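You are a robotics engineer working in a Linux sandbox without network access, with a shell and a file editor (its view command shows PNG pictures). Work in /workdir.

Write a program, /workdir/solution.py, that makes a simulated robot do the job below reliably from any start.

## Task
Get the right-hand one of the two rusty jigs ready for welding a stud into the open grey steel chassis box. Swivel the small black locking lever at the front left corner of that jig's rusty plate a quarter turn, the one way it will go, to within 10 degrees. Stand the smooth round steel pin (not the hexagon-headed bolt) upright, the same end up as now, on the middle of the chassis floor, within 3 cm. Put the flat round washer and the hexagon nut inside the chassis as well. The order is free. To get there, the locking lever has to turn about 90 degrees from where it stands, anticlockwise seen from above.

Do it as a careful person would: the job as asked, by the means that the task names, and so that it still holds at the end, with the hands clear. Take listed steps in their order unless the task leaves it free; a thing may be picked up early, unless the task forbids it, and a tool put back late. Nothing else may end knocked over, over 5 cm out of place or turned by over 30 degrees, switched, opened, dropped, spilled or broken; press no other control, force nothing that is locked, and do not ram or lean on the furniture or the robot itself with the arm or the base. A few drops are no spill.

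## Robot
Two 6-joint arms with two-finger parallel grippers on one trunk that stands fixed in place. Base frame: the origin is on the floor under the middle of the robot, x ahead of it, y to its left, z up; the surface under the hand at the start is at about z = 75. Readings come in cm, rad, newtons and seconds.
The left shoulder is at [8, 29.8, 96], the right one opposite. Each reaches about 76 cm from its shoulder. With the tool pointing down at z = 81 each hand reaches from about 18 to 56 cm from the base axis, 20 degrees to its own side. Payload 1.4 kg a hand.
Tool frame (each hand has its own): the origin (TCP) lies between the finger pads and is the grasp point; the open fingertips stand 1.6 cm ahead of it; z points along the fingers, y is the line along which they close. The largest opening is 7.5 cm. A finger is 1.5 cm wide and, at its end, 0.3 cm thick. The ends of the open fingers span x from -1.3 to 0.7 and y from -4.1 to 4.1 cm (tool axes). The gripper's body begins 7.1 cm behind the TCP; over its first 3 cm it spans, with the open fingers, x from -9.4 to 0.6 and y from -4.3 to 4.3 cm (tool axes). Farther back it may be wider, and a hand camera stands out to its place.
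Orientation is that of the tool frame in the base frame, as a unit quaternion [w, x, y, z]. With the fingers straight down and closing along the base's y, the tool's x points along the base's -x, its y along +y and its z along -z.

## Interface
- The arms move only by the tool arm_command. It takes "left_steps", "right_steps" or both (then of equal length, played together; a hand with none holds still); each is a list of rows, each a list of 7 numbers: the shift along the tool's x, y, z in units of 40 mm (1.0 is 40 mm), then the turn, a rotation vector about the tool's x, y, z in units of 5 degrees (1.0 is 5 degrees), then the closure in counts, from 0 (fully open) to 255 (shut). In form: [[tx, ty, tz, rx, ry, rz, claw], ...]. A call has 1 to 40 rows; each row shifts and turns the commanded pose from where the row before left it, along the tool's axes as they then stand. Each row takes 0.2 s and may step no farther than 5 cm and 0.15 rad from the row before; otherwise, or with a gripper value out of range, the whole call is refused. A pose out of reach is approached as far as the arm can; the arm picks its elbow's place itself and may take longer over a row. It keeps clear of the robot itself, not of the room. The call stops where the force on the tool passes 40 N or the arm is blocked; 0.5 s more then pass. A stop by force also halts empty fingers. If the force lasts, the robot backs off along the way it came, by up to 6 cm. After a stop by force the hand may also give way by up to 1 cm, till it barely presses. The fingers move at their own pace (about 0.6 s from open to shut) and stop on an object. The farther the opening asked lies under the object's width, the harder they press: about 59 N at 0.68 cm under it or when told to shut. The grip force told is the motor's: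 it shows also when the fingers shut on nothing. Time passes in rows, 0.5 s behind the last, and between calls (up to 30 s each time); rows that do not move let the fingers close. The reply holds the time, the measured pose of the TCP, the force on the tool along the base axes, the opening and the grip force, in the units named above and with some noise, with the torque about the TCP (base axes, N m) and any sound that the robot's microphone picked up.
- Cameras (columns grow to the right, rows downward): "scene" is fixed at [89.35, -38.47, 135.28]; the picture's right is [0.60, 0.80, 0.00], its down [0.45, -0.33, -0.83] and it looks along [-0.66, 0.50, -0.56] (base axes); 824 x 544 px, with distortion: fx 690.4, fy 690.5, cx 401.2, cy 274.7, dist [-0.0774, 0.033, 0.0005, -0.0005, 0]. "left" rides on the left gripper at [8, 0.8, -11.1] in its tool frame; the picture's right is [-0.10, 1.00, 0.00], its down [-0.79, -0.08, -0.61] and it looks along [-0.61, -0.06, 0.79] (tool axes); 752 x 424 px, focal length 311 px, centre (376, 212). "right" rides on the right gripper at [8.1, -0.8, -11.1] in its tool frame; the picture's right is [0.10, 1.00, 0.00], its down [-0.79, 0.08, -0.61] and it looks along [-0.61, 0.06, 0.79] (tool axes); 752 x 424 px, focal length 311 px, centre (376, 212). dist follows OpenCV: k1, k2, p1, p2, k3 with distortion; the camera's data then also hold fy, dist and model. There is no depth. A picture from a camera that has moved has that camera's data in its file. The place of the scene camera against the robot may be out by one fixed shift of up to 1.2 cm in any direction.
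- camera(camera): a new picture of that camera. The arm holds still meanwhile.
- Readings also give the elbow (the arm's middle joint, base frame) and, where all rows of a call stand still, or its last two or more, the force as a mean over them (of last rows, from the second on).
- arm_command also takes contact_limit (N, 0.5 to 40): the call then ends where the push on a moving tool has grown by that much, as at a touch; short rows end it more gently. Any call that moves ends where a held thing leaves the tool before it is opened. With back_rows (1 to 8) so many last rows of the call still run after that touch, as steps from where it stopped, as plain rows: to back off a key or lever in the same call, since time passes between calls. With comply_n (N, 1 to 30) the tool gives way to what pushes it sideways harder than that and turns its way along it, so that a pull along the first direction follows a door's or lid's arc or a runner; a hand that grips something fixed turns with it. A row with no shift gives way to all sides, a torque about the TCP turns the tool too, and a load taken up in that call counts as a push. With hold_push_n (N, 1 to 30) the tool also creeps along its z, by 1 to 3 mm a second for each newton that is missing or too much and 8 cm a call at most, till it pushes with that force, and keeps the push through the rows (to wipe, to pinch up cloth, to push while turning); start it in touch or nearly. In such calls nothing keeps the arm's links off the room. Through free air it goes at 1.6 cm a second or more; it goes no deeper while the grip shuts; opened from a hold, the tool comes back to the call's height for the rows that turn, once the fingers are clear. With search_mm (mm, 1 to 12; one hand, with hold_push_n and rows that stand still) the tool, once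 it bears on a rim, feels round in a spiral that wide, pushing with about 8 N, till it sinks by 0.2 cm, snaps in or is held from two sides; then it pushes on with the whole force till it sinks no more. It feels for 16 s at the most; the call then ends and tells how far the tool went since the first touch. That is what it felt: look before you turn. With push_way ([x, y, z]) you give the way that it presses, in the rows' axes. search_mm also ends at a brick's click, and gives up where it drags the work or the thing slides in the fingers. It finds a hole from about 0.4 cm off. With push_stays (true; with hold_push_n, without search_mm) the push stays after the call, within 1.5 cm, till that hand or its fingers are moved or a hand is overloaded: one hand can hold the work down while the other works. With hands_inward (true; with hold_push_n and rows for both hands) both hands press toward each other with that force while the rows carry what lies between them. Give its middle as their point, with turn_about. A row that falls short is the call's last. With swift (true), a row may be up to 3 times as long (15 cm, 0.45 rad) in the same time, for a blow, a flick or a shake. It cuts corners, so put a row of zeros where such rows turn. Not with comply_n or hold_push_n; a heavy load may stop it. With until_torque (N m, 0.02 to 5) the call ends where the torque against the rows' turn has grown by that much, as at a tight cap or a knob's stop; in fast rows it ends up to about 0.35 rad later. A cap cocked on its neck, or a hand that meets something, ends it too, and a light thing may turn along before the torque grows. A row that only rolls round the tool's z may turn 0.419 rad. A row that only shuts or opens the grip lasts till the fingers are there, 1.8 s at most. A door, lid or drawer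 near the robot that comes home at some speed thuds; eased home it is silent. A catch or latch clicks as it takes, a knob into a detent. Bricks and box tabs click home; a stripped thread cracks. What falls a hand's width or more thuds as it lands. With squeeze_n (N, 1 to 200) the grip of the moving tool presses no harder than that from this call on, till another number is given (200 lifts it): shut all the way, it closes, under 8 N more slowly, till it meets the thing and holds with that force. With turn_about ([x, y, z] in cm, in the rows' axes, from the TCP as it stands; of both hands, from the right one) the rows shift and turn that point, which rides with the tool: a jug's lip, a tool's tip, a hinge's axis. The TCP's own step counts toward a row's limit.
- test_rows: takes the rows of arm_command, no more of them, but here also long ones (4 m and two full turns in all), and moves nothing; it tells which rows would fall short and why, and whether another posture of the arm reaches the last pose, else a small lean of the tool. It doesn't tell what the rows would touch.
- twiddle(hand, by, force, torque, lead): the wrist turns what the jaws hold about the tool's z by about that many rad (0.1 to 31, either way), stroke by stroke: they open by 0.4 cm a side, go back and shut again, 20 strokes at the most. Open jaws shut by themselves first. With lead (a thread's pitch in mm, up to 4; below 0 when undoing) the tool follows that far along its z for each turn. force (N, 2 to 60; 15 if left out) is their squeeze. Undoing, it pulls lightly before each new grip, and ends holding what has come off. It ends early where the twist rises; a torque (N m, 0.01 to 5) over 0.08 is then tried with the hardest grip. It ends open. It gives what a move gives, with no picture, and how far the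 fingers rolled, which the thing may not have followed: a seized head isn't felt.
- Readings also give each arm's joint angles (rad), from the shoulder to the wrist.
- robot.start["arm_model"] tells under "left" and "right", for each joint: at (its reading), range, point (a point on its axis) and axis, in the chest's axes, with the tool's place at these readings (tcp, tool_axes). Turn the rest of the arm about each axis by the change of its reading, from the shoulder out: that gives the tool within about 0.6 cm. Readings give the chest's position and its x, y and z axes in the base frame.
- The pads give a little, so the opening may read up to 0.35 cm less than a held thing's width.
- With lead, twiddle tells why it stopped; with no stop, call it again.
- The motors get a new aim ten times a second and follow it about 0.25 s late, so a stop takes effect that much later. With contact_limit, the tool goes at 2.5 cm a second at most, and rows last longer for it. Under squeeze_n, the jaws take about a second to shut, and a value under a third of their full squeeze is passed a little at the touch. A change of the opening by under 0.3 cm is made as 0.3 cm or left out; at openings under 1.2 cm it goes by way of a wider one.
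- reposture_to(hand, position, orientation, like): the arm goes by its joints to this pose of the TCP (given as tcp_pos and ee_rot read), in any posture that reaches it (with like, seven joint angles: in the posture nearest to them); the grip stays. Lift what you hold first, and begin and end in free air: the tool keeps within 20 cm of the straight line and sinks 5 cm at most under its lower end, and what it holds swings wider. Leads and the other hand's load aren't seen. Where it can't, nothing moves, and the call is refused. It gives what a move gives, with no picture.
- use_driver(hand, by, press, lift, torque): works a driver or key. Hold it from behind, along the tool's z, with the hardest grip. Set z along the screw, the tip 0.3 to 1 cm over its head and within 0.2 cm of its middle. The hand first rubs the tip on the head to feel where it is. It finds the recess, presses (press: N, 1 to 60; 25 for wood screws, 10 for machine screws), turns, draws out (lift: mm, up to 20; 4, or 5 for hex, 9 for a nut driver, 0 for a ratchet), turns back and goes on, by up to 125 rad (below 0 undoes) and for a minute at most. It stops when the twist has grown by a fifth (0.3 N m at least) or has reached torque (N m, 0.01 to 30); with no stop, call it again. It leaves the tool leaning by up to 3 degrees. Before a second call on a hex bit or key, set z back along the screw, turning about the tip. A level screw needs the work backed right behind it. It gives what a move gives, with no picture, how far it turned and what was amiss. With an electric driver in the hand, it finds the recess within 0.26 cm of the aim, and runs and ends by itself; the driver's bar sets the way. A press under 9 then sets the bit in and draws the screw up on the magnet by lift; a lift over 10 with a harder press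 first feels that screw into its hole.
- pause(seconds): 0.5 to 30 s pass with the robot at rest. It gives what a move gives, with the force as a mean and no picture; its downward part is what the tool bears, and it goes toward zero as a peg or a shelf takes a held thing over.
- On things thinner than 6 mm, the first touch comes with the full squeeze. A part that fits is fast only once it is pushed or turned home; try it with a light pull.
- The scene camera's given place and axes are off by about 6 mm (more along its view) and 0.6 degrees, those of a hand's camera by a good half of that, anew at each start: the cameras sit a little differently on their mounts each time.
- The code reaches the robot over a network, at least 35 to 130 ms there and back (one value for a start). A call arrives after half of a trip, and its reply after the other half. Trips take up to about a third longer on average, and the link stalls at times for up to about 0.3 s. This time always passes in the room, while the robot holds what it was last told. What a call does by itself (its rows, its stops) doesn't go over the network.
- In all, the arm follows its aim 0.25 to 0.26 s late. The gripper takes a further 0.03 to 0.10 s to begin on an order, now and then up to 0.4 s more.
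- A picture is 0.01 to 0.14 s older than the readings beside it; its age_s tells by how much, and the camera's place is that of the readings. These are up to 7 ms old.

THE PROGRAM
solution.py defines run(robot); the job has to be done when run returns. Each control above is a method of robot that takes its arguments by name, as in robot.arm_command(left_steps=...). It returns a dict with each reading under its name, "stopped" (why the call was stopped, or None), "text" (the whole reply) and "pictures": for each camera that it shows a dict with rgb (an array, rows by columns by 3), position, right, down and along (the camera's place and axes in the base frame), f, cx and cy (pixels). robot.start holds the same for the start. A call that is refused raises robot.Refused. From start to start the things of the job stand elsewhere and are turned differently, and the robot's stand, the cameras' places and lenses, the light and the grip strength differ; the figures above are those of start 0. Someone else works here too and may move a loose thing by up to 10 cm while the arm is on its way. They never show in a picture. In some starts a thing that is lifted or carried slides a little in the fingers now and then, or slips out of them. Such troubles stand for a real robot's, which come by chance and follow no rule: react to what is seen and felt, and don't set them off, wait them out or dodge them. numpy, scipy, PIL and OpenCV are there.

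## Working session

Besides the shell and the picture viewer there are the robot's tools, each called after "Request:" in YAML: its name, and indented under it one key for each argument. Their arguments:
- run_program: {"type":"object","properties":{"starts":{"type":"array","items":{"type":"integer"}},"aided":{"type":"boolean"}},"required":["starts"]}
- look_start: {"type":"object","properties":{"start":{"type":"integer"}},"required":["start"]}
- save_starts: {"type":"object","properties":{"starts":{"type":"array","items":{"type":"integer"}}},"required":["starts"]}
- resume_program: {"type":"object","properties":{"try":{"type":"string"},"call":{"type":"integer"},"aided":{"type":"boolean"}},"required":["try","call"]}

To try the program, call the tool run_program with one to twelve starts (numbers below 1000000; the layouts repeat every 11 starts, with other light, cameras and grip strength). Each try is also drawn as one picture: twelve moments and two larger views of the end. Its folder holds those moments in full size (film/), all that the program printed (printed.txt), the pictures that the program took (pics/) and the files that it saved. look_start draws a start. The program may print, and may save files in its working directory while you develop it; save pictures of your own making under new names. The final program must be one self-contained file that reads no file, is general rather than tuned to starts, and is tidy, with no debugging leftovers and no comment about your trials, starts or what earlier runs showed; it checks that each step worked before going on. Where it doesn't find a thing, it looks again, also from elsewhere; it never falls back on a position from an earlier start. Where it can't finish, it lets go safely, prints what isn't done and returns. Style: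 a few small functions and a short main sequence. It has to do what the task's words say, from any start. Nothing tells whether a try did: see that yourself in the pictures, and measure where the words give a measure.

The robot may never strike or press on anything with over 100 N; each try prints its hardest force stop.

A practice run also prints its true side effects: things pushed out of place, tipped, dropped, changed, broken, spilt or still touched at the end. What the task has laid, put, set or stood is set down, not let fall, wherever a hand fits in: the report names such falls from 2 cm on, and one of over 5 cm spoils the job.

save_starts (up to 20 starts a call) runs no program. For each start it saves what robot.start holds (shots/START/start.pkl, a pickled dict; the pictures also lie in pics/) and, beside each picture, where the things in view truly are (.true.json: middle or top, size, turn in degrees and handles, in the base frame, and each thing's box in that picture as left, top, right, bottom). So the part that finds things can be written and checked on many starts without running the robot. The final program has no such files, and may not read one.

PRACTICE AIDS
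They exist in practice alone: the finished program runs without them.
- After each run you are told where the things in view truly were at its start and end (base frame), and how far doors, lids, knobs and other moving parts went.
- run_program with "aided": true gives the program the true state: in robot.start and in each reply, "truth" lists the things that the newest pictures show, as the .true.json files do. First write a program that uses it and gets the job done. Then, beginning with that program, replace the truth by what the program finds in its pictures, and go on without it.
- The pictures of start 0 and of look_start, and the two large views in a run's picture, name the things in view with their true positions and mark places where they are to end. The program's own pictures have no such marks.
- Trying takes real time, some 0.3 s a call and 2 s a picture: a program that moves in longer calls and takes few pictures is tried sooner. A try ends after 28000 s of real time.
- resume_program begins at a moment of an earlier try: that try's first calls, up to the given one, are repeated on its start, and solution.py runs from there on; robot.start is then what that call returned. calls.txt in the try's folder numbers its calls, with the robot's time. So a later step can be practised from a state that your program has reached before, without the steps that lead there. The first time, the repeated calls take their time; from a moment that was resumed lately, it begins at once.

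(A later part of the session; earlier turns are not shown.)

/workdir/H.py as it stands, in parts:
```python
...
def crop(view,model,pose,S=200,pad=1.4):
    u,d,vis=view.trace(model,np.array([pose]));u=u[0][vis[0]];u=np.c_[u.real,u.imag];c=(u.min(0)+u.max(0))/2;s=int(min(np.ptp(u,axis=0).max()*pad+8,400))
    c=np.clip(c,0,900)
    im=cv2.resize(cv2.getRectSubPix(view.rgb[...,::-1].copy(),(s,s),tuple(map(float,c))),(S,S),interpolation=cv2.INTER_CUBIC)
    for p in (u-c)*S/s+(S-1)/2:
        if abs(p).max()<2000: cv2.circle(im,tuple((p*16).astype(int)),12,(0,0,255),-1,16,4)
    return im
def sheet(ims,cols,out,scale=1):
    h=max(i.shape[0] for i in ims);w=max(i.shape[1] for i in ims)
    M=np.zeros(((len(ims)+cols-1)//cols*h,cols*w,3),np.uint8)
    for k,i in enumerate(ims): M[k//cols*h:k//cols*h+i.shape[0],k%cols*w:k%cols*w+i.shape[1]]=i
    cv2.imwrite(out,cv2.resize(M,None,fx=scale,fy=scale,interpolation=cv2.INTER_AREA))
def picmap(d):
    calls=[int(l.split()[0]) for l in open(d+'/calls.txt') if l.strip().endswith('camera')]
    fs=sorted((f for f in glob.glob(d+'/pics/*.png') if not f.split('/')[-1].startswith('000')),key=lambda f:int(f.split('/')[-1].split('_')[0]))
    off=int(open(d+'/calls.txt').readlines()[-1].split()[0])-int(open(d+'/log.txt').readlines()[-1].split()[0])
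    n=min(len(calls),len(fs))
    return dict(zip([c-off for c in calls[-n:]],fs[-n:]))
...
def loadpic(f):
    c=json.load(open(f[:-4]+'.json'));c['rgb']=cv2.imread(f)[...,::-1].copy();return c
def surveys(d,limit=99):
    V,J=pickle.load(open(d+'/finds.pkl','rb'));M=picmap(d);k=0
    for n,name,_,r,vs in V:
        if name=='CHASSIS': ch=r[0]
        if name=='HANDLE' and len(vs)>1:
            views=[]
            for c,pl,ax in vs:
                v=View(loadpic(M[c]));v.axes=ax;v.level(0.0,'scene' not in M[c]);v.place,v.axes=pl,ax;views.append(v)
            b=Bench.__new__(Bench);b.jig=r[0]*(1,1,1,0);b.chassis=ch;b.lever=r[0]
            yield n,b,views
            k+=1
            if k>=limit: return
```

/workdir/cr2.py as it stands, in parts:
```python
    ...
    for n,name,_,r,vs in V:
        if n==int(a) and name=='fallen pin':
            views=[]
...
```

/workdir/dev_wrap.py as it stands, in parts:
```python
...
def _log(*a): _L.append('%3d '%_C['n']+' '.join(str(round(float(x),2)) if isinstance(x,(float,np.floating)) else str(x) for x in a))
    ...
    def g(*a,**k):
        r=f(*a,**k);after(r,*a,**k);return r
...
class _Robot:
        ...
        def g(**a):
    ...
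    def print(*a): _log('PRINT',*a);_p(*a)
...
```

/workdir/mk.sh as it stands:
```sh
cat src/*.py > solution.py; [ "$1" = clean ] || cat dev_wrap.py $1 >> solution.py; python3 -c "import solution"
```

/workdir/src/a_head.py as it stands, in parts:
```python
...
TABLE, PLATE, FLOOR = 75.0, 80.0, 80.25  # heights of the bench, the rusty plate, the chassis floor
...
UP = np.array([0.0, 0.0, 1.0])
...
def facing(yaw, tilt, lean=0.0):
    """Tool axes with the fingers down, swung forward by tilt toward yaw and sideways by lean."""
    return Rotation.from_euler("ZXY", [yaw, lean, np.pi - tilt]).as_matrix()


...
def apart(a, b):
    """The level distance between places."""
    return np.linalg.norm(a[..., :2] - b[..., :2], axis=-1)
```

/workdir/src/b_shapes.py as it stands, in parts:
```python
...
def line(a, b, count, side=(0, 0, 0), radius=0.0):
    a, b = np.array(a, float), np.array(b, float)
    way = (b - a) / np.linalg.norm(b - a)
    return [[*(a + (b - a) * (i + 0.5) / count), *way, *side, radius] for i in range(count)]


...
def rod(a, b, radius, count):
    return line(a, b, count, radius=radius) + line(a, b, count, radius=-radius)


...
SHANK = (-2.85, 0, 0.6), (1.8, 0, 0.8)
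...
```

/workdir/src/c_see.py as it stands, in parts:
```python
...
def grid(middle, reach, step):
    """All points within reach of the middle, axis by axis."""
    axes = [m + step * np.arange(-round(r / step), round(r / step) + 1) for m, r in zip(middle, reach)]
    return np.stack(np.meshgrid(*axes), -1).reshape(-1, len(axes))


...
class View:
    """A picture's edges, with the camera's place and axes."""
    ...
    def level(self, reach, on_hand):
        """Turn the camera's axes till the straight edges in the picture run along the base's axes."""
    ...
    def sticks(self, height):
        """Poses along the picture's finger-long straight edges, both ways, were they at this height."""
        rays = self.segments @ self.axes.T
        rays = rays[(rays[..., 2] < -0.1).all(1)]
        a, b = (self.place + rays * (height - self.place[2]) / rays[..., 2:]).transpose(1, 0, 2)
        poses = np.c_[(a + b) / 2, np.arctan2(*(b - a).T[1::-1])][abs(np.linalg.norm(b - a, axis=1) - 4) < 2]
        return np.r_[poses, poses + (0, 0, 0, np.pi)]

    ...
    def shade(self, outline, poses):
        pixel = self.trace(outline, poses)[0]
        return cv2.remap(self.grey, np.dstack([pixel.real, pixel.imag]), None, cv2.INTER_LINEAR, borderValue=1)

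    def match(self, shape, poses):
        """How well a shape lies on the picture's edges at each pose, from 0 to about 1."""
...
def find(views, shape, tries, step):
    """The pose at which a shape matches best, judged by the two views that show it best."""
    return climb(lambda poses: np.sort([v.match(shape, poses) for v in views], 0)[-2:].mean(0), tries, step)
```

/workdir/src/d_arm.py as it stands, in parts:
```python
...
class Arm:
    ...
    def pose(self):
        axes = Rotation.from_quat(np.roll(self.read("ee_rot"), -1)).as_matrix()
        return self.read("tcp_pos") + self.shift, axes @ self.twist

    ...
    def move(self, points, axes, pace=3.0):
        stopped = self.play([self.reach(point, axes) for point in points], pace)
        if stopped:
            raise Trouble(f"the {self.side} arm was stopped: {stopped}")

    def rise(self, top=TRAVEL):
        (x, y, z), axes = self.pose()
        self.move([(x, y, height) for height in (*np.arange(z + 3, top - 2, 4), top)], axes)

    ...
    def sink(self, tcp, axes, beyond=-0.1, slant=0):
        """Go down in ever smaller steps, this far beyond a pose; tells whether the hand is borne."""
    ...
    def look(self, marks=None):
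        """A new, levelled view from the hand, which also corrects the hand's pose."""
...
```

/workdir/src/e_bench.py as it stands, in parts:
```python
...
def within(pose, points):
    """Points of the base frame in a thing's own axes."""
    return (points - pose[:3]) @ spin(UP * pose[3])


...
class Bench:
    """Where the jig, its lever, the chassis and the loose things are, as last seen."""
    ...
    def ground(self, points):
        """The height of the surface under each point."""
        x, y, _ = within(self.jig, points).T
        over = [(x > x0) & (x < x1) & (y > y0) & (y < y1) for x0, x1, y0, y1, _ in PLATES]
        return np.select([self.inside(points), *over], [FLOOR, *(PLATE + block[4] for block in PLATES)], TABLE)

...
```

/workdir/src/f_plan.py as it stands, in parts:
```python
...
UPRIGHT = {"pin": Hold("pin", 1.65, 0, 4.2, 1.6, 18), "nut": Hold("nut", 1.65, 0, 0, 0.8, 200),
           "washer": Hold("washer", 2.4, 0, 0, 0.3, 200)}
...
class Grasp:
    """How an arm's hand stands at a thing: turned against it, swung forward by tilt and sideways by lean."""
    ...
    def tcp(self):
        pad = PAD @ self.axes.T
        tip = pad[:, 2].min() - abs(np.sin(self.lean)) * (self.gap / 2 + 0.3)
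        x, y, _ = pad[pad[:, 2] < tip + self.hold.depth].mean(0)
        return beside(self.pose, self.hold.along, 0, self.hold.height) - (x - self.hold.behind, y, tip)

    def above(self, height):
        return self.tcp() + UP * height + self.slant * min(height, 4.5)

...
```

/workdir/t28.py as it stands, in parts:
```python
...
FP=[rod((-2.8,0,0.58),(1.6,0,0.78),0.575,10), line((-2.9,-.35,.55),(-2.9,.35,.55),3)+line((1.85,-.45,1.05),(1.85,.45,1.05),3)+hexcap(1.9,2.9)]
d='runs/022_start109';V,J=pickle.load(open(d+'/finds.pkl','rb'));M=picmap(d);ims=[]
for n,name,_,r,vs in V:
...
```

View /workdir/v/m.png

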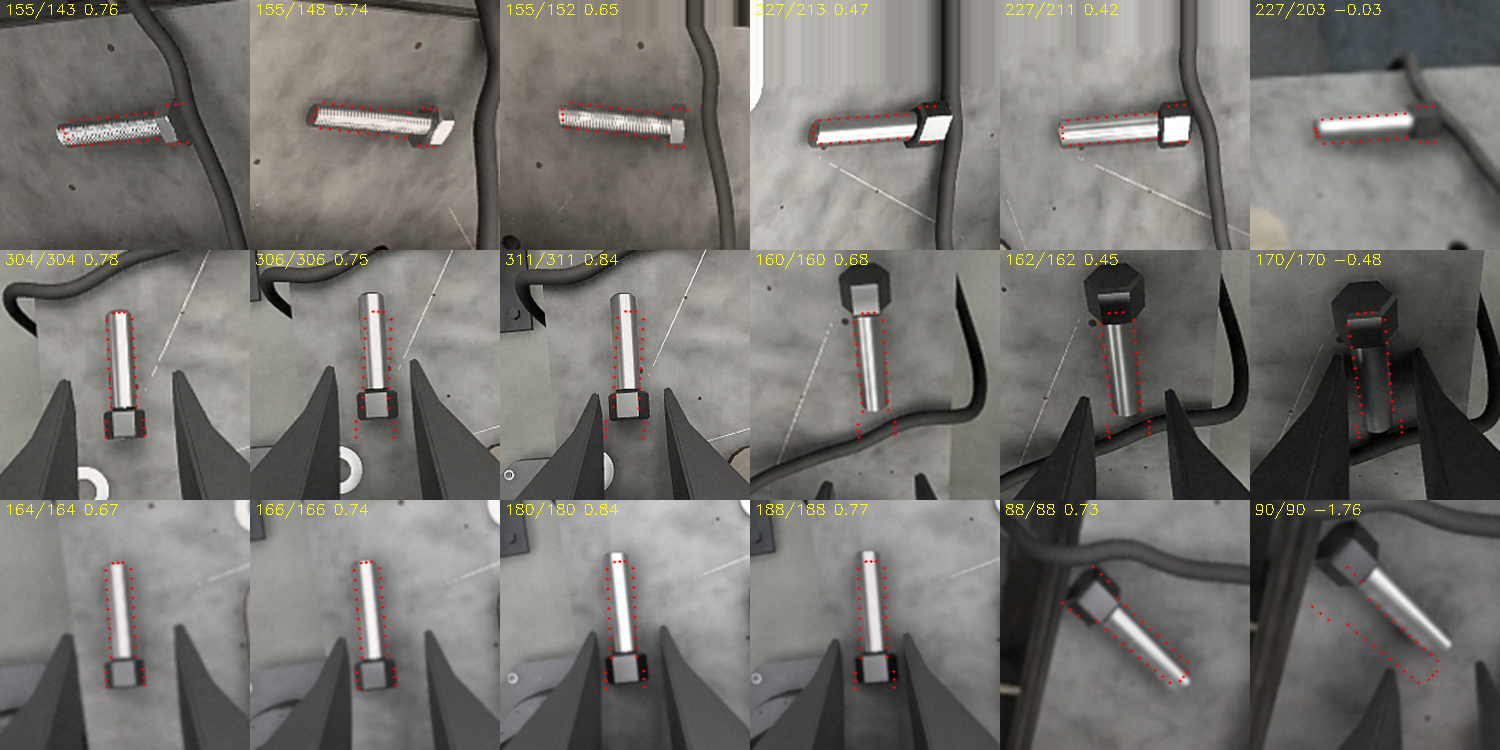

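```bash
cd /workdir; grep -E "^(30[5-9]|31[0-9]|32[0-9]|34[0-2]|36[0-6]) " runs/029_start6/log.txt | cut -c1-170; cat > t29.py <<'E'
from H import *
import re
S=[];C=[]
for d in ('022_start109','023_start109','024_start107','029_start1','029_start6','029_start0'):
    d='runs/'+d;T=[(int(l.split()[0]),eval(l[l.index('{'):])) for l in open(d+'/log.txt') if 'TRUTH stop pin' in l]
    B=[eval(l[l.index('{'):]) for l in open(d+'/log.txt') if 'TRUTH bolt' in l][0]
    tr=lambda n:[t for k,t in T if k<=n][-1]
    V,J=pickle.load(open(d+'/finds.pkl','rb'));M=picmap(d);seen=set()
    for n,name,_,r,vs in V:
        if name=='CHASSIS': ch=r[0]
        if name=='HANDLE': lv=r[0]
        if name=='fallen pin' and n not in seen and tr(n)['tilt']>10 and tr(n)['centre'][2]>70:
            seen.add(n);(S if len(vs)>1 else C).append(dict(d=d,n=n,t=tr(n),bolt=B,ch=ch,lv=lv,vs=[(M[c],pl,ax) for c,pl,ax in vs],pose=r[0]))
pickle.dump((S,C),open('fallen.pkl','wb'))
for s in S+C: print(s['d'],s['n'],s['t']['centre'],s['t']['tilt'],s['pose'])
E
python3 t29.py
```

```text
305   steer [27.7  32.09 79.65] off [-0.05  0.05  0.03] [-0.   0.3 -0.1] F [-0.1 -0.2  1.9]
306 align [ 0. -0. -0.] 0.01
306 look left tcp [27.66 32.14 79.69] shift [ 0.09 -0.4  -0.28] twist [-4.47  0.31 -0.99]
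306 find fallen pin [27.78 33.01 75.   -1.67] 0.81 
307   steer [27.54 31.15 78.48] off [-0.01 -0.05 -0.17] [-0.2  0.1  0.1] F [-1.8  2.5  1.8]
308   steer [27.54 31.15 77.65] off [ 0.17 -0.08 -0.02] [-0.4 -0.5  0.1] F [-0.8 -0.1  1.7]
309   steer [27.54 31.15 77.24] off [ 0.15 -0.11 -0.  ] [-0.4 -0.3 -0. ] F [-1.2  0.3  2.9]
310   steer [27.54 31.15 77.01] off [ 0.24 -0.13  0.18] [-0.3 -0.7 -0. ] F [-1.2  2.5  5.4]
310 sink True
311 TRUTH locking lever {'centre': [34.8, 13.1, 82.6], 'now': -0.0}
311 look left tcp [27.78 31.02 77.19] shift [ 0.09 -0.4  -0.28] twist [-6.44  0.07 -2.99]
311 find fallen pin [27.73 32.96 75.53 -1.69] 0.84 
312 grip 0.0 -> 1.65 14.8 [27.95 31.04 77.2 ]
313 grip 0.0 -> 1.65 14.7 [27.96 31.04 77.2 ]
316 TRUTH stop pin {'centre': [42.6, 3.2, 95.6], 'size': [1.9, 1.6, 5.8], 'yaw': -103.0, 'tilt': 9, 'foot_top_z': [92.6, 98.6]}
316 TRUTH locking lever {'centre': [34.8, 13.1, 82.6], 'now': 0.0}
316 align [-0.04 -0.15  0.25] 0.37
316 look left tcp [41.76  3.93 99.61] shift [ 0.05 -0.54 -0.03] twist [-2.64 -1.44  1.4 ]
318   steer [49.02 -1.41 87.49] off [-0.35  0.21 -0.44] [ 0.5  0.5 -0.1] F [ 0.7 -0.5  1.3]
319   steer [49.02 -1.41 86.6 ] off [-0.04  0.09 -0.17] [0.3 0.3 0.2] F [-0.2  0.3  1.2]
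320   steer [49.02 -1.41 86.22] off [-0.05  0.1  -0.1 ] [ 0.  -0.1  0.2] F [ 0.1 -0.2  1.9]
321   steer [49.02 -1.41 85.91] off [ 0.   -0.13  0.17] [-0.1 -0.3 -0.1] F [-3.7  3.  -0.1]
327   steer [49.02 -1.41 85.67] off [ 0.26 -0.16  0.04] [-0.6 -0.8  0. ] F [ 0.3  0.4 -0.8]
328   steer [49.02 -1.41 85.51] off [ 0.15 -0.06  0.24] [-0.4 -0.5  0. ] F [ 5.6 -4.1 -2.4]
341   steer [49.02 -1.41 85.23] off [ 0.06 -0.03  0.21] [-0.3 -0.3 -0.1] F [ 0.1 -0.2 -1. ]
360   steer [27.46 31.1  78.71] off [-0.12 -0.01  0.01] [0.2 0.2 0.1] F [-1.8  0.1  1.5]
361   steer [27.46 31.1  78.11] off [ 0.09 -0.02 -0.05] [ 0.2 -0.3 -0. ] F [-0.5 -0.6  1.7]
362   steer [27.46 31.1  77.71] off [ 0.11 -0.05  0.21] [-0.1 -0.1 -0.2] F [-2.4  1.4  4. ]
363   steer [27.46 31.1  77.63] off [ 0.08 -0.09  0.28] [ 0.  -0.3 -0.1] F [-2.   2.   6.9]
363 sink True
365 grip 2.45 -> 2.46 0.1 [27.54 30.96 77.91]
366 PRINT the left hand does not come down
runs/022_start109 43 [27.0, 5.0, 75.7] 87 [27.44  5.6  74.84  0.64]
runs/022_start109 97 [27.0, 4.9, 75.7] 87 [27.51  5.33 74.79  0.63]
runs/022_start109 143 [27.0, 4.9, 75.7] 87 [27.4   5.13 74.99  0.64]
runs/022_start109 190 [27.0, 4.9, 75.7] 87 [27.43  5.2  74.85  0.64]
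runs/022_start109 250 [26.2, 7.0, 75.7] 87 [26.33  7.07 75.05 -0.06]
runs/023_start109 43 [27.0, 5.0, 75.7] 87 [27.19  5.28 75.    0.63]
runs/023_start109 100 [27.0, 5.0, 75.7] 87 [27.43  5.35 75.    0.64]
runs/023_start109 147 [27.0, 5.0, 75.7] 87 [27.33  5.25 75.    0.65]
runs/023_start109 201 [27.0, 5.0, 75.7] 87 [27.08  4.97 75.    0.63]
runs/023_start109 257 [26.7, 5.1, 75.7] 87 [27.07  5.54 75.    0.63]
runs/023_start109 306 [26.7, 5.1, 75.7] 87 [27.05  5.52 75.    0.63]
runs/024_start107 43 [31.8, 19.4, 76.3] 76 [31.93 19.55 75.   -0.34]
runs/024_start107 103 [28.1, 20.8, 75.7] 87 [28.39 20.73 75.   -0.26]
runs/029_start1 83 [26.8, -3.2, 75.7] 87 [26.8  -2.98 75.    2.6 ]
runs/029_start1 159 [26.3, 23.0, 75.7] 87 [ 27.88 -20.34  75.    -1.59]
runs/029_start6 83 [28.5, 10.8, 75.7] 87 [28.55 10.32 75.    4.91]
runs/029_start6 155 [27.5, 34.2, 75.7] 87 [28.03  0.75 75.    1.56]
runs/029_start6 227 [27.8, 35.4, 75.7] 87 [27.73 35.44 74.76  1.55]
runs/029_start6 299 [27.9, 34.0, 75.7] 87 [28.06  0.6  75.    4.69]
runs/029_start6 407 [27.5, 34.7, 75.7] 87 [28.07  0.33 75.    1.57]
runs/029_start6 466 [27.4, 34.7, 75.7] 87 [28.04  0.4  75.    1.59]
runs/029_start0 83 [31.8, 8.0, 77.8] 28 [27.54 -6.07 75.    1.6 ]
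runs/029_start0 124 [31.8, 8.0, 77.8] 28 [27.78 -5.36 75.    1.61]
runs/029_start0 165 [31.8, 8.0, 77.8] 28 [27.72 -6.43 75.    1.57]
runs/029_start0 206 [31.8, 8.0, 77.8] 28 [27.62 -6.25 75.    1.57]
runs/029_start0 247 [31.8, 8.0, 77.8] 28 [27.57 -6.15 75.    1.58]
runs/029_start0 288 [31.8, 8.0, 77.8] 28 [27.57 -6.45 75.    1.58]
runs/022_start109 48 [27.0, 5.0, 75.7] 87 [27.43  5.61 74.35  0.62]
runs/022_start109 52 [27.0, 5.0, 75.7] 87 [27.25  5.59 74.46  0.63]
runs/022_start109 195 [27.0, 4.9, 75.7] 87 [27.23  3.97 74.37  0.62]
runs/022_start109 197 [27.0, 4.9, 75.7] 87 [27.71  3.38 73.94  0.62]
runs/022_start109 255 [26.2, 7.0, 75.7] 87 [26.5   7.07 75.08 -0.08]
runs/022_start109 257 [26.2, 7.0, 75.7] 87 [26.32  7.02 75.13 -0.13]
runs/023_start109 48 [27.0, 5.0, 75.7] 87 [26.91  4.91 75.    0.63]
runs/023_start109 50 [27.0, 5.0, 75.7] 87 [26.69  4.73 74.86  0.64]
runs/023_start109 59 [27.0, 5.0, 75.7] 87 [26.53  4.75 74.86  0.85]
runs/023_start109 105 [27.0, 5.0, 75.7] 87 [26.77  4.78 75.    0.62]
runs/023_start109 152 [27.0, 5.0, 75.7] 87 [27.    4.73 75.    0.64]
runs/023_start109 154 [27.0, 5.0, 75.7] 87 [26.57  4.35 74.92  0.65]
runs/023_start109 160 [27.0, 5.0, 75.7] 87 [26.39  4.5  74.92  0.84]
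runs/023_start109 206 [27.0, 5.0, 75.7] 87 [27.35  5.22 75.    0.65]
runs/023_start109 209 [27.0, 5.0, 75.7] 87 [27.11  5.06 75.    0.65]
runs/023_start109 262 [26.7, 5.1, 75.7] 87 [26.54  4.95 75.    0.63]
runs/023_start109 264 [26.7, 5.1, 75.7] 87 [26.36  4.76 75.    0.63]
runs/023_start109 311 [26.7, 5.1, 75.7] 87 [26.94  5.67 75.    0.6 ]
runs/024_start107 48 [31.8, 19.4, 76.3] 76 [32.1  19.56 75.   -0.33]
runs/024_start107 50 [31.8, 19.4, 76.3] 76 [31.03 19.62 74.91 -0.35]
runs/024_start107 58 [31.8, 19.4, 76.3] 76 [31.46 20.03 74.91 -0.22]
runs/024_start107 108 [28.1, 20.8, 75.7] 87 [28.25 20.93 75.   -0.24]
runs/024_start107 110 [28.1, 20.8, 75.7] 87 [28.38 20.98 75.75 -0.25]
runs/024_start107 115 [28.1, 20.8, 75.7] 87 [28.19 20.85 75.75 -0.21]
runs/029_start1 88 [26.8, -3.2, 75.7] 87 [26.68 -2.92 75.    2.73]
runs/029_start1 90 [26.8, -3.2, 75.7] 87 [26.84 -4.62 74.71  2.68]
runs/029_start1 102 [26.9, -3.0, 75.7] 87 [26.59 -2.73 74.71  2.75]
runs/029_start1 164 [26.3, 23.0, 75.7] 87 [25.58 22.81 75.   -1.64]
runs/029_start1 166 [26.3, 23.0, 75.7] 87 [25.42 22.89 74.42 -1.62]
runs/029_start1 180 [26.3, 23.0, 75.7] 87 [25.22 22.51 74.47 -1.67]
runs/029_start1 188 [26.3, 23.0, 75.7] 87 [25.27 22.45 74.47 -1.67]
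runs/029_start6 88 [28.5, 10.8, 75.7] 87 [28.5  10.16 74.64  4.91]
runs/029_start6 90 [28.5, 10.8, 75.7] 87 [28.57 10.18 75.    4.92]
runs/029_start6 100 [28.5, 10.8, 75.7] 87 [28.63 10.05 74.64  4.89]
runs/029_start6 160 [27.5, 34.2, 75.7] 87 [27.93 34.87 75.    1.56]
runs/029_start6 162 [27.5, 34.2, 75.7] 87 [27.88 34.86 75.    1.57]
runs/029_start6 170 [27.5, 34.2, 75.7] 87 [27.78 34.26 74.67  1.58]
runs/029_start6 232 [27.8, 35.4, 75.7] 87 [27.59 34.92 75.    1.54]
runs/029_start6 234 [27.8, 35.4, 75.7] 87 [27.5  34.59 75.    1.55]
runs/029_start6 243 [27.8, 35.4, 75.7] 87 [27.54 34.29 74.76  1.51]
runs/029_start6 304 [27.9, 34.0, 75.7] 87 [27.75 33.96 75.   -1.59]
runs/029_start6 306 [27.9, 34.0, 75.7] 87 [27.78 33.01 75.53 -1.67]
runs/029_start6 311 [27.9, 34.0, 75.7] 87 [27.73 32.96 75.53 -1.69]
runs/029_start6 412 [27.5, 34.7, 75.7] 87 [28.02 35.14 75.    1.58]
runs/029_start6 414 [27.5, 34.7, 75.7] 87 [28.04 35.67 75.    1.59]
runs/029_start6 423 [27.4, 34.8, 75.7] 87 [28.65 36.05 74.67  1.24]
```

```bash
cd /workdir; cat > x8.py <<'E'

def _run(robot):
    b=Bench(robot);a=b.arms[0]
    for t in (0,-20,-27,-33,-38,-43):
        ax=facing(-np.pi/2,np.radians(t));g=Grasp(a,UPRIGHT['nut'],np.array([27.5,26,75,0.]),-np.pi/2,np.radians(t));a.gap=2.95
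        try:
            a.move([g.above(18)],ax);a.look();a.move([g.above(5)],ax)
            r=a.sink(g.tcp()+UP*(1.5 if t<-35 else 0),ax,3);p,A=a.pose()
            _log('PROBE',t,r,p-g.tcp(),np.degrees(np.arcsin(-A[1,2])));robot.camera(camera='right');robot.camera(camera='left')
            a.rise(94)
        except Trouble as e: print(e)
E
sh mk.sh x8.py; sed -n 1,30p runs/029_start1/calls.txt | tr '\n' ';'
```

```text
1 0.1 s camera;2 0.3 s camera;3 1.6 s arm_command;4 4.0 s arm_command;5 7.4 s arm_command;6 8.6 s arm_command;7 11.2 s arm_command;8 13.3 s arm_command;9 17.3 s arm_command;10 17.4 s camera;11 20.9 s arm_command;12 21.0 s camera;13 23.1 s arm_command;14 27.1 s arm_command;15 27.2 s camera;16 30.4 s arm_command;17 30.5 s camera;18 32.8 s arm_command;19 34.5 s camera;20 44.1 s arm_command;21 44.2 s camera;22 50.7 s arm_command;23 54.9 s arm_command;24 55.0 s camera;25 59.7 s arm_command;26 76.7 s arm_command;27 76.7 s camera;28 78.6 s arm_command;29 82.6 s arm_command;30 82.7 s camera;
```

Request:
resume_program:
  try: "029_start1"
  call: 25
  aided: true

```text
start 1: the program ran to its end; ended at 154 s after 75 calls; force stops 0; side effects: none; picture: runs/030_start1/film.png
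truly, at the start (base frame, cm): locking lever middle [34.8, 8.1, 82.6], turned to 0.0 degrees (shut 0.0, open 90.0); stop pin middle [31.2, -4.1, 77.9], turned 66.0 degrees; steel chassis middle [49.5, -6.5, 84.6], turned -90.0 degrees; washer middle [33.5, 27.6, 75.1], turned 77.0 degrees; nut middle [26.0, -12.8, 75.4], turned -55.0 degrees; start box lead middle [26.5, -36.0, 74.4]; left swing clamp rod middle [46.2, 15.0, 87.5], slid to 0.0 (shut 0.0, open 3.0); bolt middle [28.0, -19.3, 75.9], turned -90.0 degrees; right swing clamp arm middle [47.6, -27.4, 90.5], turned to 0.0 degrees (shut 0.0, open 90.0); left swing clamp arm middle [48.5, 15.0, 91.7], turned to 0.0 degrees (shut 0.0, open 90.0); rear jig near clamp rod middle [52.9, 47.1, 88.3], slid to 0.0 (shut 0.0, open 2.5); right swing clamp rod middle [51.6, -27.4, 87.3], slid to 0.0 (shut 0.0, open 1.2); foot switch middle [33.6, 49.6, 79.3], turned -90.0 degrees; rear jig near clamp arm middle [52.9, 49.4, 92.7], turned to 0.0 degrees (shut 0.0, open 90.0); air tube offcut middle [44.2, -43.8, 75.3], turned -90.0 degrees; pedal lead middle [25.6, 33.9, 66.1]
truly, at the end (base frame, cm): locking lever middle [34.8, 8.1, 82.6], turned to -0.0 degrees (shut 0.0, open 90.0); stop pin middle [31.2, -4.1, 77.9], turned 66.0 degrees; steel chassis middle [49.5, -6.5, 84.6], turned -90.0 degrees; washer middle [33.5, 27.6, 75.1], turned 77.0 degrees; nut middle [26.0, -12.8, 75.4], turned -55.0 degrees; left swing clamp rod middle [46.2, 15.0, 87.5], slid to 0.0 (shut 0.0, open 3.0); left swing clamp arm middle [48.5, 15.0, 91.7], turned to 0.0 degrees (shut 0.0, open 90.0); start box lead middle [26.5, -36.0, 74.4]; foot switch middle [33.6, 49.6, 79.3], turned -90.0 degrees; bolt middle [28.0, -19.3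, 75.9], turned -90.0 degrees; pedal lead middle [25.6, 33.9, 66.1]; right swing clamp arm middle [47.6, -27.4, 90.5], turned to 0.0 degrees (shut 0.0, open 90.0); rear jig near clamp rod middle [52.9, 47.1, 88.3], slid to 0.0 (shut 0.0, open 2.5); rear jig near clamp arm middle [52.9, 49.4, 92.7], turned to 0.0 degrees (shut 0.0, open 90.0); right swing clamp rod middle [51.6, -27.4, 87.3], slid to 0.0 (shut 0.0, open 1.2); air tube offcut middle [44.2, -43.8, 75.3], turned -90.0 degrees
truly, parts that move: locking lever turns from 0 (shut) to 90 (open) degrees: 0 at the start, 0 to 0 on the way, -0 at the end; left swing clamp rod slides from 0 (shut) to 30 (open) mm: 0 at the start, 0 to 0 on the way, 0 at the end; right swing clamp arm turns from 0 (shut) to 90 (open) degrees: 0 at the start, 0 to 0 on the way, 0 at the end; left swing clamp arm turns from 0 (shut) to 90 (open) degrees: 0 at the start, 0 to 0 on the way, 0 at the end; rear jig near clamp rod slides from 0 (shut) to 25 (open) mm: 0 at the start, 0 to 0 on the way, 0 at the end; right swing clamp rod slides from 0 (shut) to 12 (open) mm: 0 at the start, 0 to 0 on the way, 0 at the end; rear jig near clamp arm turns from 0 (shut) to 90 (open) degrees: 0 at the start, 0 to 0 on the way, 0 at the end; red start button slides from 0 (shut) to 4 (open) mm: -0 at the start, -0 to -0 on the way, -0 at the end
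```

```bash
cd /workdir; grep -E "PROBE|look|PRINT" runs/030_start1/log.txt
```

```text
  4 look left tcp [27.56 26.32 94.71] shift [0. 0. 0.] twist [2.93 2.53 0.54]
 11 PROBE 0 True [-0.02 -0.03  0.08] -0.02
 16 look left tcp [27.52 26.01 94.5 ] shift [0. 0. 0.] twist [2.14 3.14 1.52]
 25 PROBE -20 True [-0.04  0.03 -0.22] -20.39
 30 look left tcp [27.49 26.03 94.43] shift [0. 0. 0.] twist [1.94 3.11 1.62]
 39 PROBE -27 True [ 0.03 -0.05 -0.31] -27.04
 44 look left tcp [27.48 26.   94.43] shift [0. 0. 0.] twist [1.51 3.18 1.66]
 51 PROBE -33 True [ 0.05 -0.05  0.01] -32.86
 56 look left tcp [27.43 26.19 94.23] shift [0. 0. 0.] twist [0.99 3.19 1.61]
 63 PROBE -38 True [-0.09  0.09  1.79] -38.19
 68 look left tcp [27.43 26.35 94.28] shift [0. 0. 0.] twist [1.02 3.05 1.78]
 72 PROBE -43 True [-0.12  0.15  3.26] -43.51
```

```bash
cd /workdir; ls runs/030_start1/film; python3 - <<'E'
from H import *
fs=sorted(glob.glob('runs/030_start1/film/*'));M=picmap('runs/030_start1')
ims=[cv2.imread(f) for f in fs[8:12]]+[cv2.imread(M[73]),cv2.imread(M[74])]
print([i.shape for i in ims]);sheet(ims,2,'v/m.png',0.9)
E
```

```text
00_0s.png
01_13s.png
02_27s.png
03_44s.png
04_60s.png
05_73s.png
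06_91s.png
07_103s.png
08_114s.png
09_129s.png
10_144s.png
11_154s.png
[(400, 640, 3), (400, 640, 3), (400, 640, 3), (400, 640, 3), (424, 752, 3), (424, 752, 3)]
```

View /workdir/v/m.png

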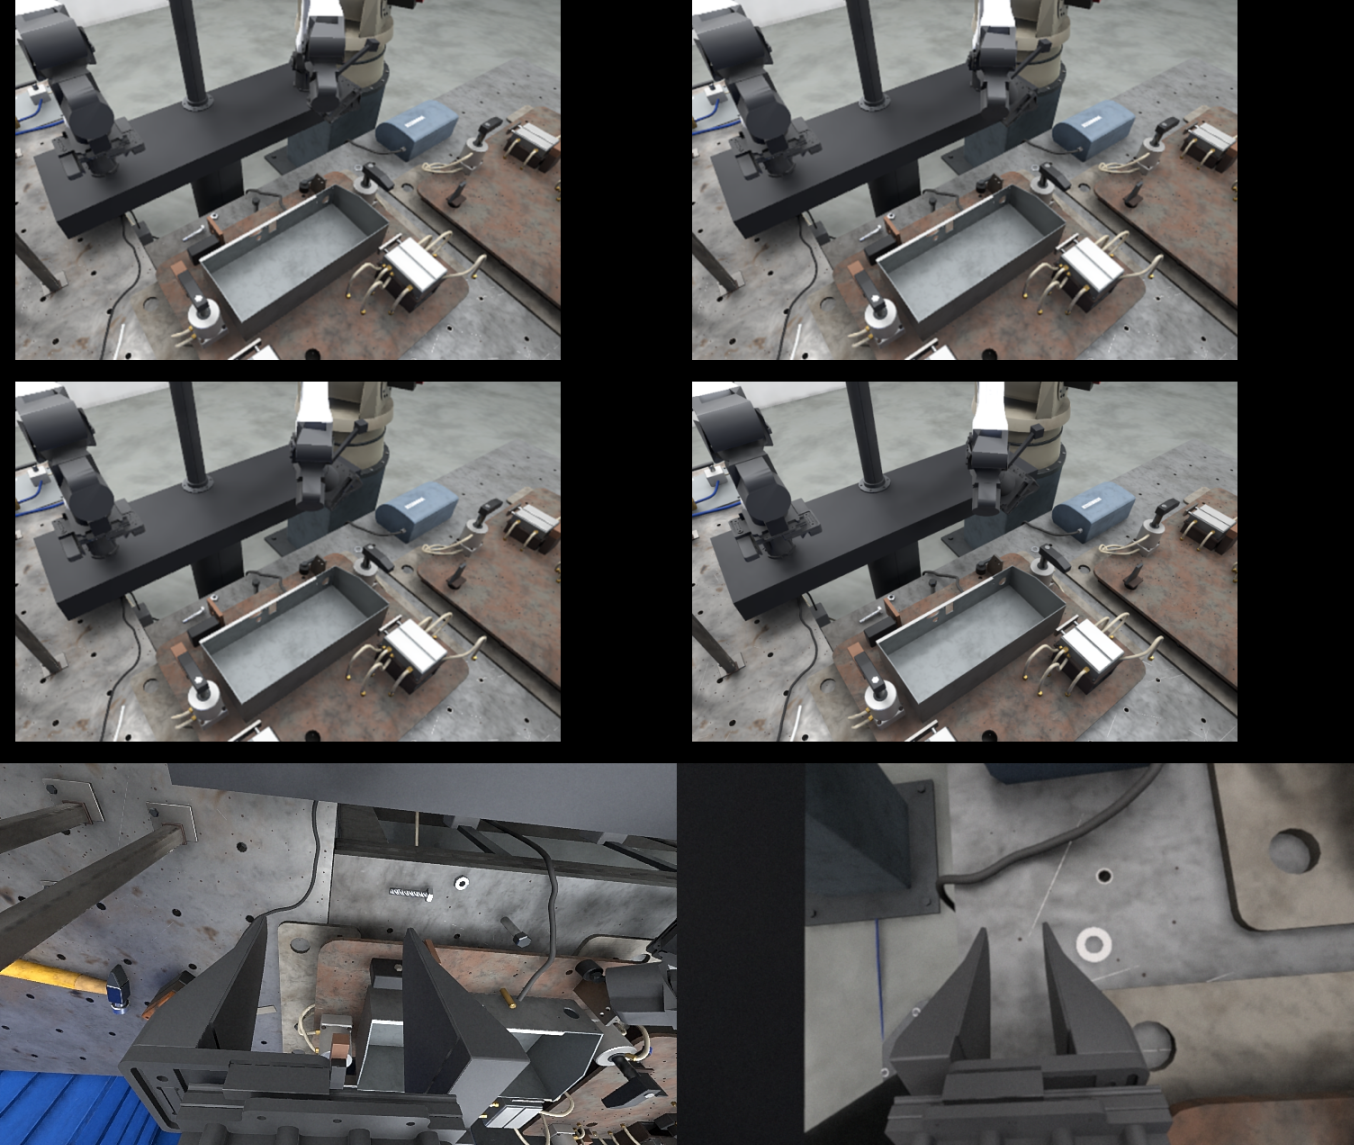

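```bash
cd /workdir; cat > ly.py <<'E'
from H import *
from multiprocessing import Pool
S,C=pickle.load(open('fallen.pkl','rb'))
YAW={(27.0,5.0):.63,(27.0,4.9):.63,(26.7,5.1):.63,(26.2,7.0):-.06,(31.8,19.4):-.34,(28.1,20.8):-.25,(26.8,-3.2):2.68,(26.9,-3.0):2.7,(26.3,23.0):-1.62,(28.5,10.8):-1.37,(27.5,34.2):-1.57,(27.8,35.4):1.55,(27.9,34.0):-1.57,(27.5,34.7):-1.55,(27.4,34.7):-2.1,(27.4,34.8):-1.9}
FP=rod((-2.8,0,0.58),(1.6,0,0.78),0.575,10)+line((-2.9,-.35,.55),(-2.9,.35,.55),3)+rod((1.85,0,0.8),(2.9,0,0.8),0.85,3)
def load(s):
    views=[]
    for f,pl,ax in s['vs']:
        v=View(loadpic(f));v.axes=ax;v.level(0.0,'scene' not in f);v.place,v.axes=pl,ax;views.append(v)
    c=tuple(s['t']['centre'][:2]);return views,np.array([*c,75,YAW.get(c,0)])
def err(p,t): return np.r_[within(t,p[:3])[:2],np.angle(np.exp(1j*(p[3]-t[3])))]
def close(a):
    s,fs=a;views,t=load(s);o=[]
    for f in fs:
        p,m=find(views,f,grid(t,(1.5,1.5,0,.3),.15),(.1,.1,0,.1))
        im=crop(views[0],FP,p,150,1.5);cv2.putText(im,'%d %.2f'%(s['n'],m),(2,12),0,.45,(0,255,255));o.append(im)
    return o
def far(a):
    s,fs=a;views,t=load(s);b=Bench.__new__(Bench);b.jig=s['lv']*(1,1,1,0);b.chassis=s['ch'];o='%s %3d'%(s['d'][5:],s['n'])
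    for f in fs:
        tries=np.concatenate([v.sticks(h+.6) for v in views for h in (TABLE,PLATE)])
        tries=np.repeat(tries[(abs(tries[:,:2]-b.jig[:2]-(7,-3))<(18,35)).all(1)],40,0);tries[:,:2]+=np.random.default_rng(0).normal(0,.5,(len(tries),2));tries[:,2]=b.ground(tries[:,:3])
        near=apart(tries,t)<2.5;bolt=apart(tries,np.array(s['bolt']['centre']))<2.5;same=np.cos(tries[:,3]-t[3])>0
        r=[find(views,f,tries[k],(.2,.2,0,.05)) if k.any() else (t,0) for k in (near&same,near&~same,bolt,~near&~bolt&(apart(tries,t)>4)&(apart(tries,np.array(s['bolt']['centre']))>4))]
        o+=' | %.2f (%4.1f %4.1f) flip %.2f bolt %.2f else %.2f'%(r[0][1],*err(r[0][0],t)[:2],r[1][1],r[2][1],r[3][1])
    return o
def main(fs,which='cf'):
    with Pool(2) as P:
        if 'c' in which: sheet(sum(P.map(close,[(s,fs[-1:]) for s in C]),[]),10,'v/m.png')
        if 'f' in which: print('\n'.join(P.map(far,[(s,fs) for s in [S[i] for i in (0,2,4,9,11,12,13,14,15,16,17,18,19,20,21)]])))
E
cat > t30.py <<'E'
from ly import *
ENDS=[line((-2.9,-.3,.75),(-2.9,.3,.75),3)+line((1.85,-.4,1.15),(1.85,.4,1.15),4), rod((1.9,0,.8),(2.9,0,.8),.9,3)+line((2.9,-.7,1),(2.9,.7,1),4)+line((1.85,-1.5,.8),(1.85,1.5,.8),2)]
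def ly2(view, poses):
    streak, left, right = (view.shade(line(*SHANK, 16, radius=r), poses) for r in (0, 0.6, -0.6))
    head, no_head = (view.shade(rod((x, 0, 0.8), (x + 1, 0, 0.8), 0.65, 3), poses) for x in (1.85, -4.2))
    beyond = view.shade(line((-6.8, 0, 0.5), (7.2, 0, 1), 2), poses)
    streak, flank = (np.reshape(shades, (-1, 4, 4)).mean(2) for shades in (streak, np.maximum(left, right)))
    stands_out = np.sort(np.c_[streak - flank, streak.mean(1)[:, None] - beyond])[:, :2].mean(1)
    return 1 + np.log(np.maximum(stands_out * (1 + np.tanh(3 * (no_head - head).mean(1)))*(0.5+view.match(ENDS,poses)), 0.004)) / 2
def ly3(view, poses):
    streak, left, right = (view.shade(line(*SHANK, 32, radius=r), poses) for r in (0, 0.6, -0.6))
    cap = view.shade(rod((1.95, 0, 0.8), (2.8, 0, 0.8), 0.65, 3), poses).mean(1)
    around = np.median(view.shade(rod((0.5, 0, 0.8), (3.5, 0, 0.8), 1.3, 4), poses),1)
    beyond = view.shade(line((-6.8, 0, 0.5), (7.2, 0, 1), 2), poses)
    rough = abs(np.diff(streak)).mean(1)
    streak, flank = (np.reshape(shades, (-1, 4, 8)).mean(2) for shades in (streak, np.maximum(left, right)))
    stands_out = np.sort(np.c_[streak - flank, streak.mean(1)[:, None] - beyond])[:, :2].mean(1)-2*rough
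    return np.cbrt(np.maximum(2*stands_out,0.01) * np.maximum(1.2-cap/(around+.02),0.05)*(0.3+view.match(ENDS,poses)))
if __name__=='__main__': main([lying,ly2,ly3])
E
time python3 t30.py
```

```text
022_start109  43 | 0.95 ( 0.6  0.2) flip 0.24 bolt 0.73 else 0.63 | 0.82 (-0.1 -0.1) flip -0.01 bolt 0.49 else 0.15 | 0.75 (-0.0 -0.1) flip 0.46 bolt 0.48 else 0.38
022_start109 143 | 0.98 ( 0.4 -0.1) flip 0.40 bolt 0.76 else 0.61 | 0.86 ( 0.3 -0.1) flip 0.21 bolt 0.60 else 0.31 | 0.75 ( 0.3 -0.1) flip 0.55 bolt 0.53 else 0.36
022_start109 250 | 0.97 ( 0.1  0.0) flip 0.27 bolt 0.74 else 0.51 | 1.00 ( 0.2  0.1) flip 0.02 bolt 0.51 else 0.20 | 0.84 ( 0.2  0.1) flip 0.57 bolt 0.49 else 0.32
023_start109 257 | 0.93 ( 0.6  0.1) flip 0.34 bolt 0.74 else 0.38 | 0.82 (-0.0 -0.1) flip 0.10 bolt 0.55 else 0.23 | 0.74 ( 0.0 -0.1) flip 0.51 bolt 0.50 else 0.37
024_start107  43 | 0.90 ( 0.1  0.2) flip 0.42 bolt 0.72 else 0.62 | 0.73 (-0.0  0.3) flip 0.22 bolt 0.52 else 0.33 | 0.63 (-0.0  0.1) flip 0.50 bolt 0.52 else 0.40
024_start107 103 | 0.88 ( 0.3 -0.0) flip 0.44 bolt 0.75 else 0.66 | 0.84 ( 0.1  0.0) flip 0.30 bolt 0.54 else 0.33 | 0.74 ( 0.1  0.0) flip 0.52 bolt 0.51 else 0.55
029_start1  83 | 0.83 ( 0.1 -0.2) flip 0.65 bolt 0.71 else 0.23 | 0.76 (-0.2  0.0) flip 0.38 bolt 0.44 else -0.15 | 0.67 (-0.3  0.0) flip 0.48 bolt 0.46 else 0.33
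029_start1 159 | 0.68 ( 0.1 -0.2) flip 0.43 bolt 0.73 else 0.44 | 0.64 ( 0.4 -0.1) flip 0.09 bolt 0.43 else 0.14 | 0.60 (-0.0 -0.2) flip 0.43 bolt 0.46 else 0.44
029_start6  83 | 0.87 ( 0.5 -0.0) flip 0.62 bolt 0.77 else 0.64 | 0.80 ( 0.5 -0.0) flip 0.27 bolt 0.56 else 0.14 | 0.73 ( 0.5  0.0) flip 0.46 bolt 0.51 else 0.42
029_start6 155 | 0.60 ( 0.1  0.1) flip 0.67 bolt 0.75 else 0.57 | 0.58 ( 0.4  0.2) flip 0.31 bolt 0.54 else 0.31 | 0.69 ( 0.2  0.1) flip 0.51 bolt 0.53 else 0.42
029_start6 227 | 0.81 ( 0.0  0.1) flip 0.68 bolt 0.77 else 0.44 | 0.71 (-0.1  0.0) flip 0.38 bolt 0.58 else 0.08 | 0.68 (-0.1  0.0) flip 0.48 bolt 0.55 else 0.44
029_start6 299 | 0.74 ( 0.2  0.1) flip 0.47 bolt 0.79 else 0.53 | 0.68 (-0.2  0.1) flip 0.19 bolt 0.55 else 0.37 | 0.70 (-0.3  0.1) flip 0.43 bolt 0.53 else 0.48
029_start6 407 | 0.67 (-0.5  0.0) flip 0.72 bolt 0.82 else 0.69 | 0.63 (-0.1  0.1) flip 0.41 bolt 0.56 else 0.31 | 0.73 (-0.1  0.1) flip 0.53 bolt 0.53 else 0.38
029_start6 466 | 0.71 ( 0.2  0.2) flip 0.69 bolt 0.78 else 0.40 | 0.62 (-0.2  0.1) flip 0.38 bolt 0.59 else 0.10 | 0.65 ( 0.0  0.2) flip 0.47 bolt 0.50 else 0.39
029_start0  83 | 0.07 ( 0.2 -1.0) flip -0.77 bolt 0.70 else 0.51 | -0.18 ( 0.2 -1.0) flip -1.16 bolt 0.48 else 0.20 | 0.28 ( 0.2 -0.9) flip 0.19 bolt 0.47 else 0.36
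real	4m7.560s
user	7m44.160s
sys	0m1.854s
```

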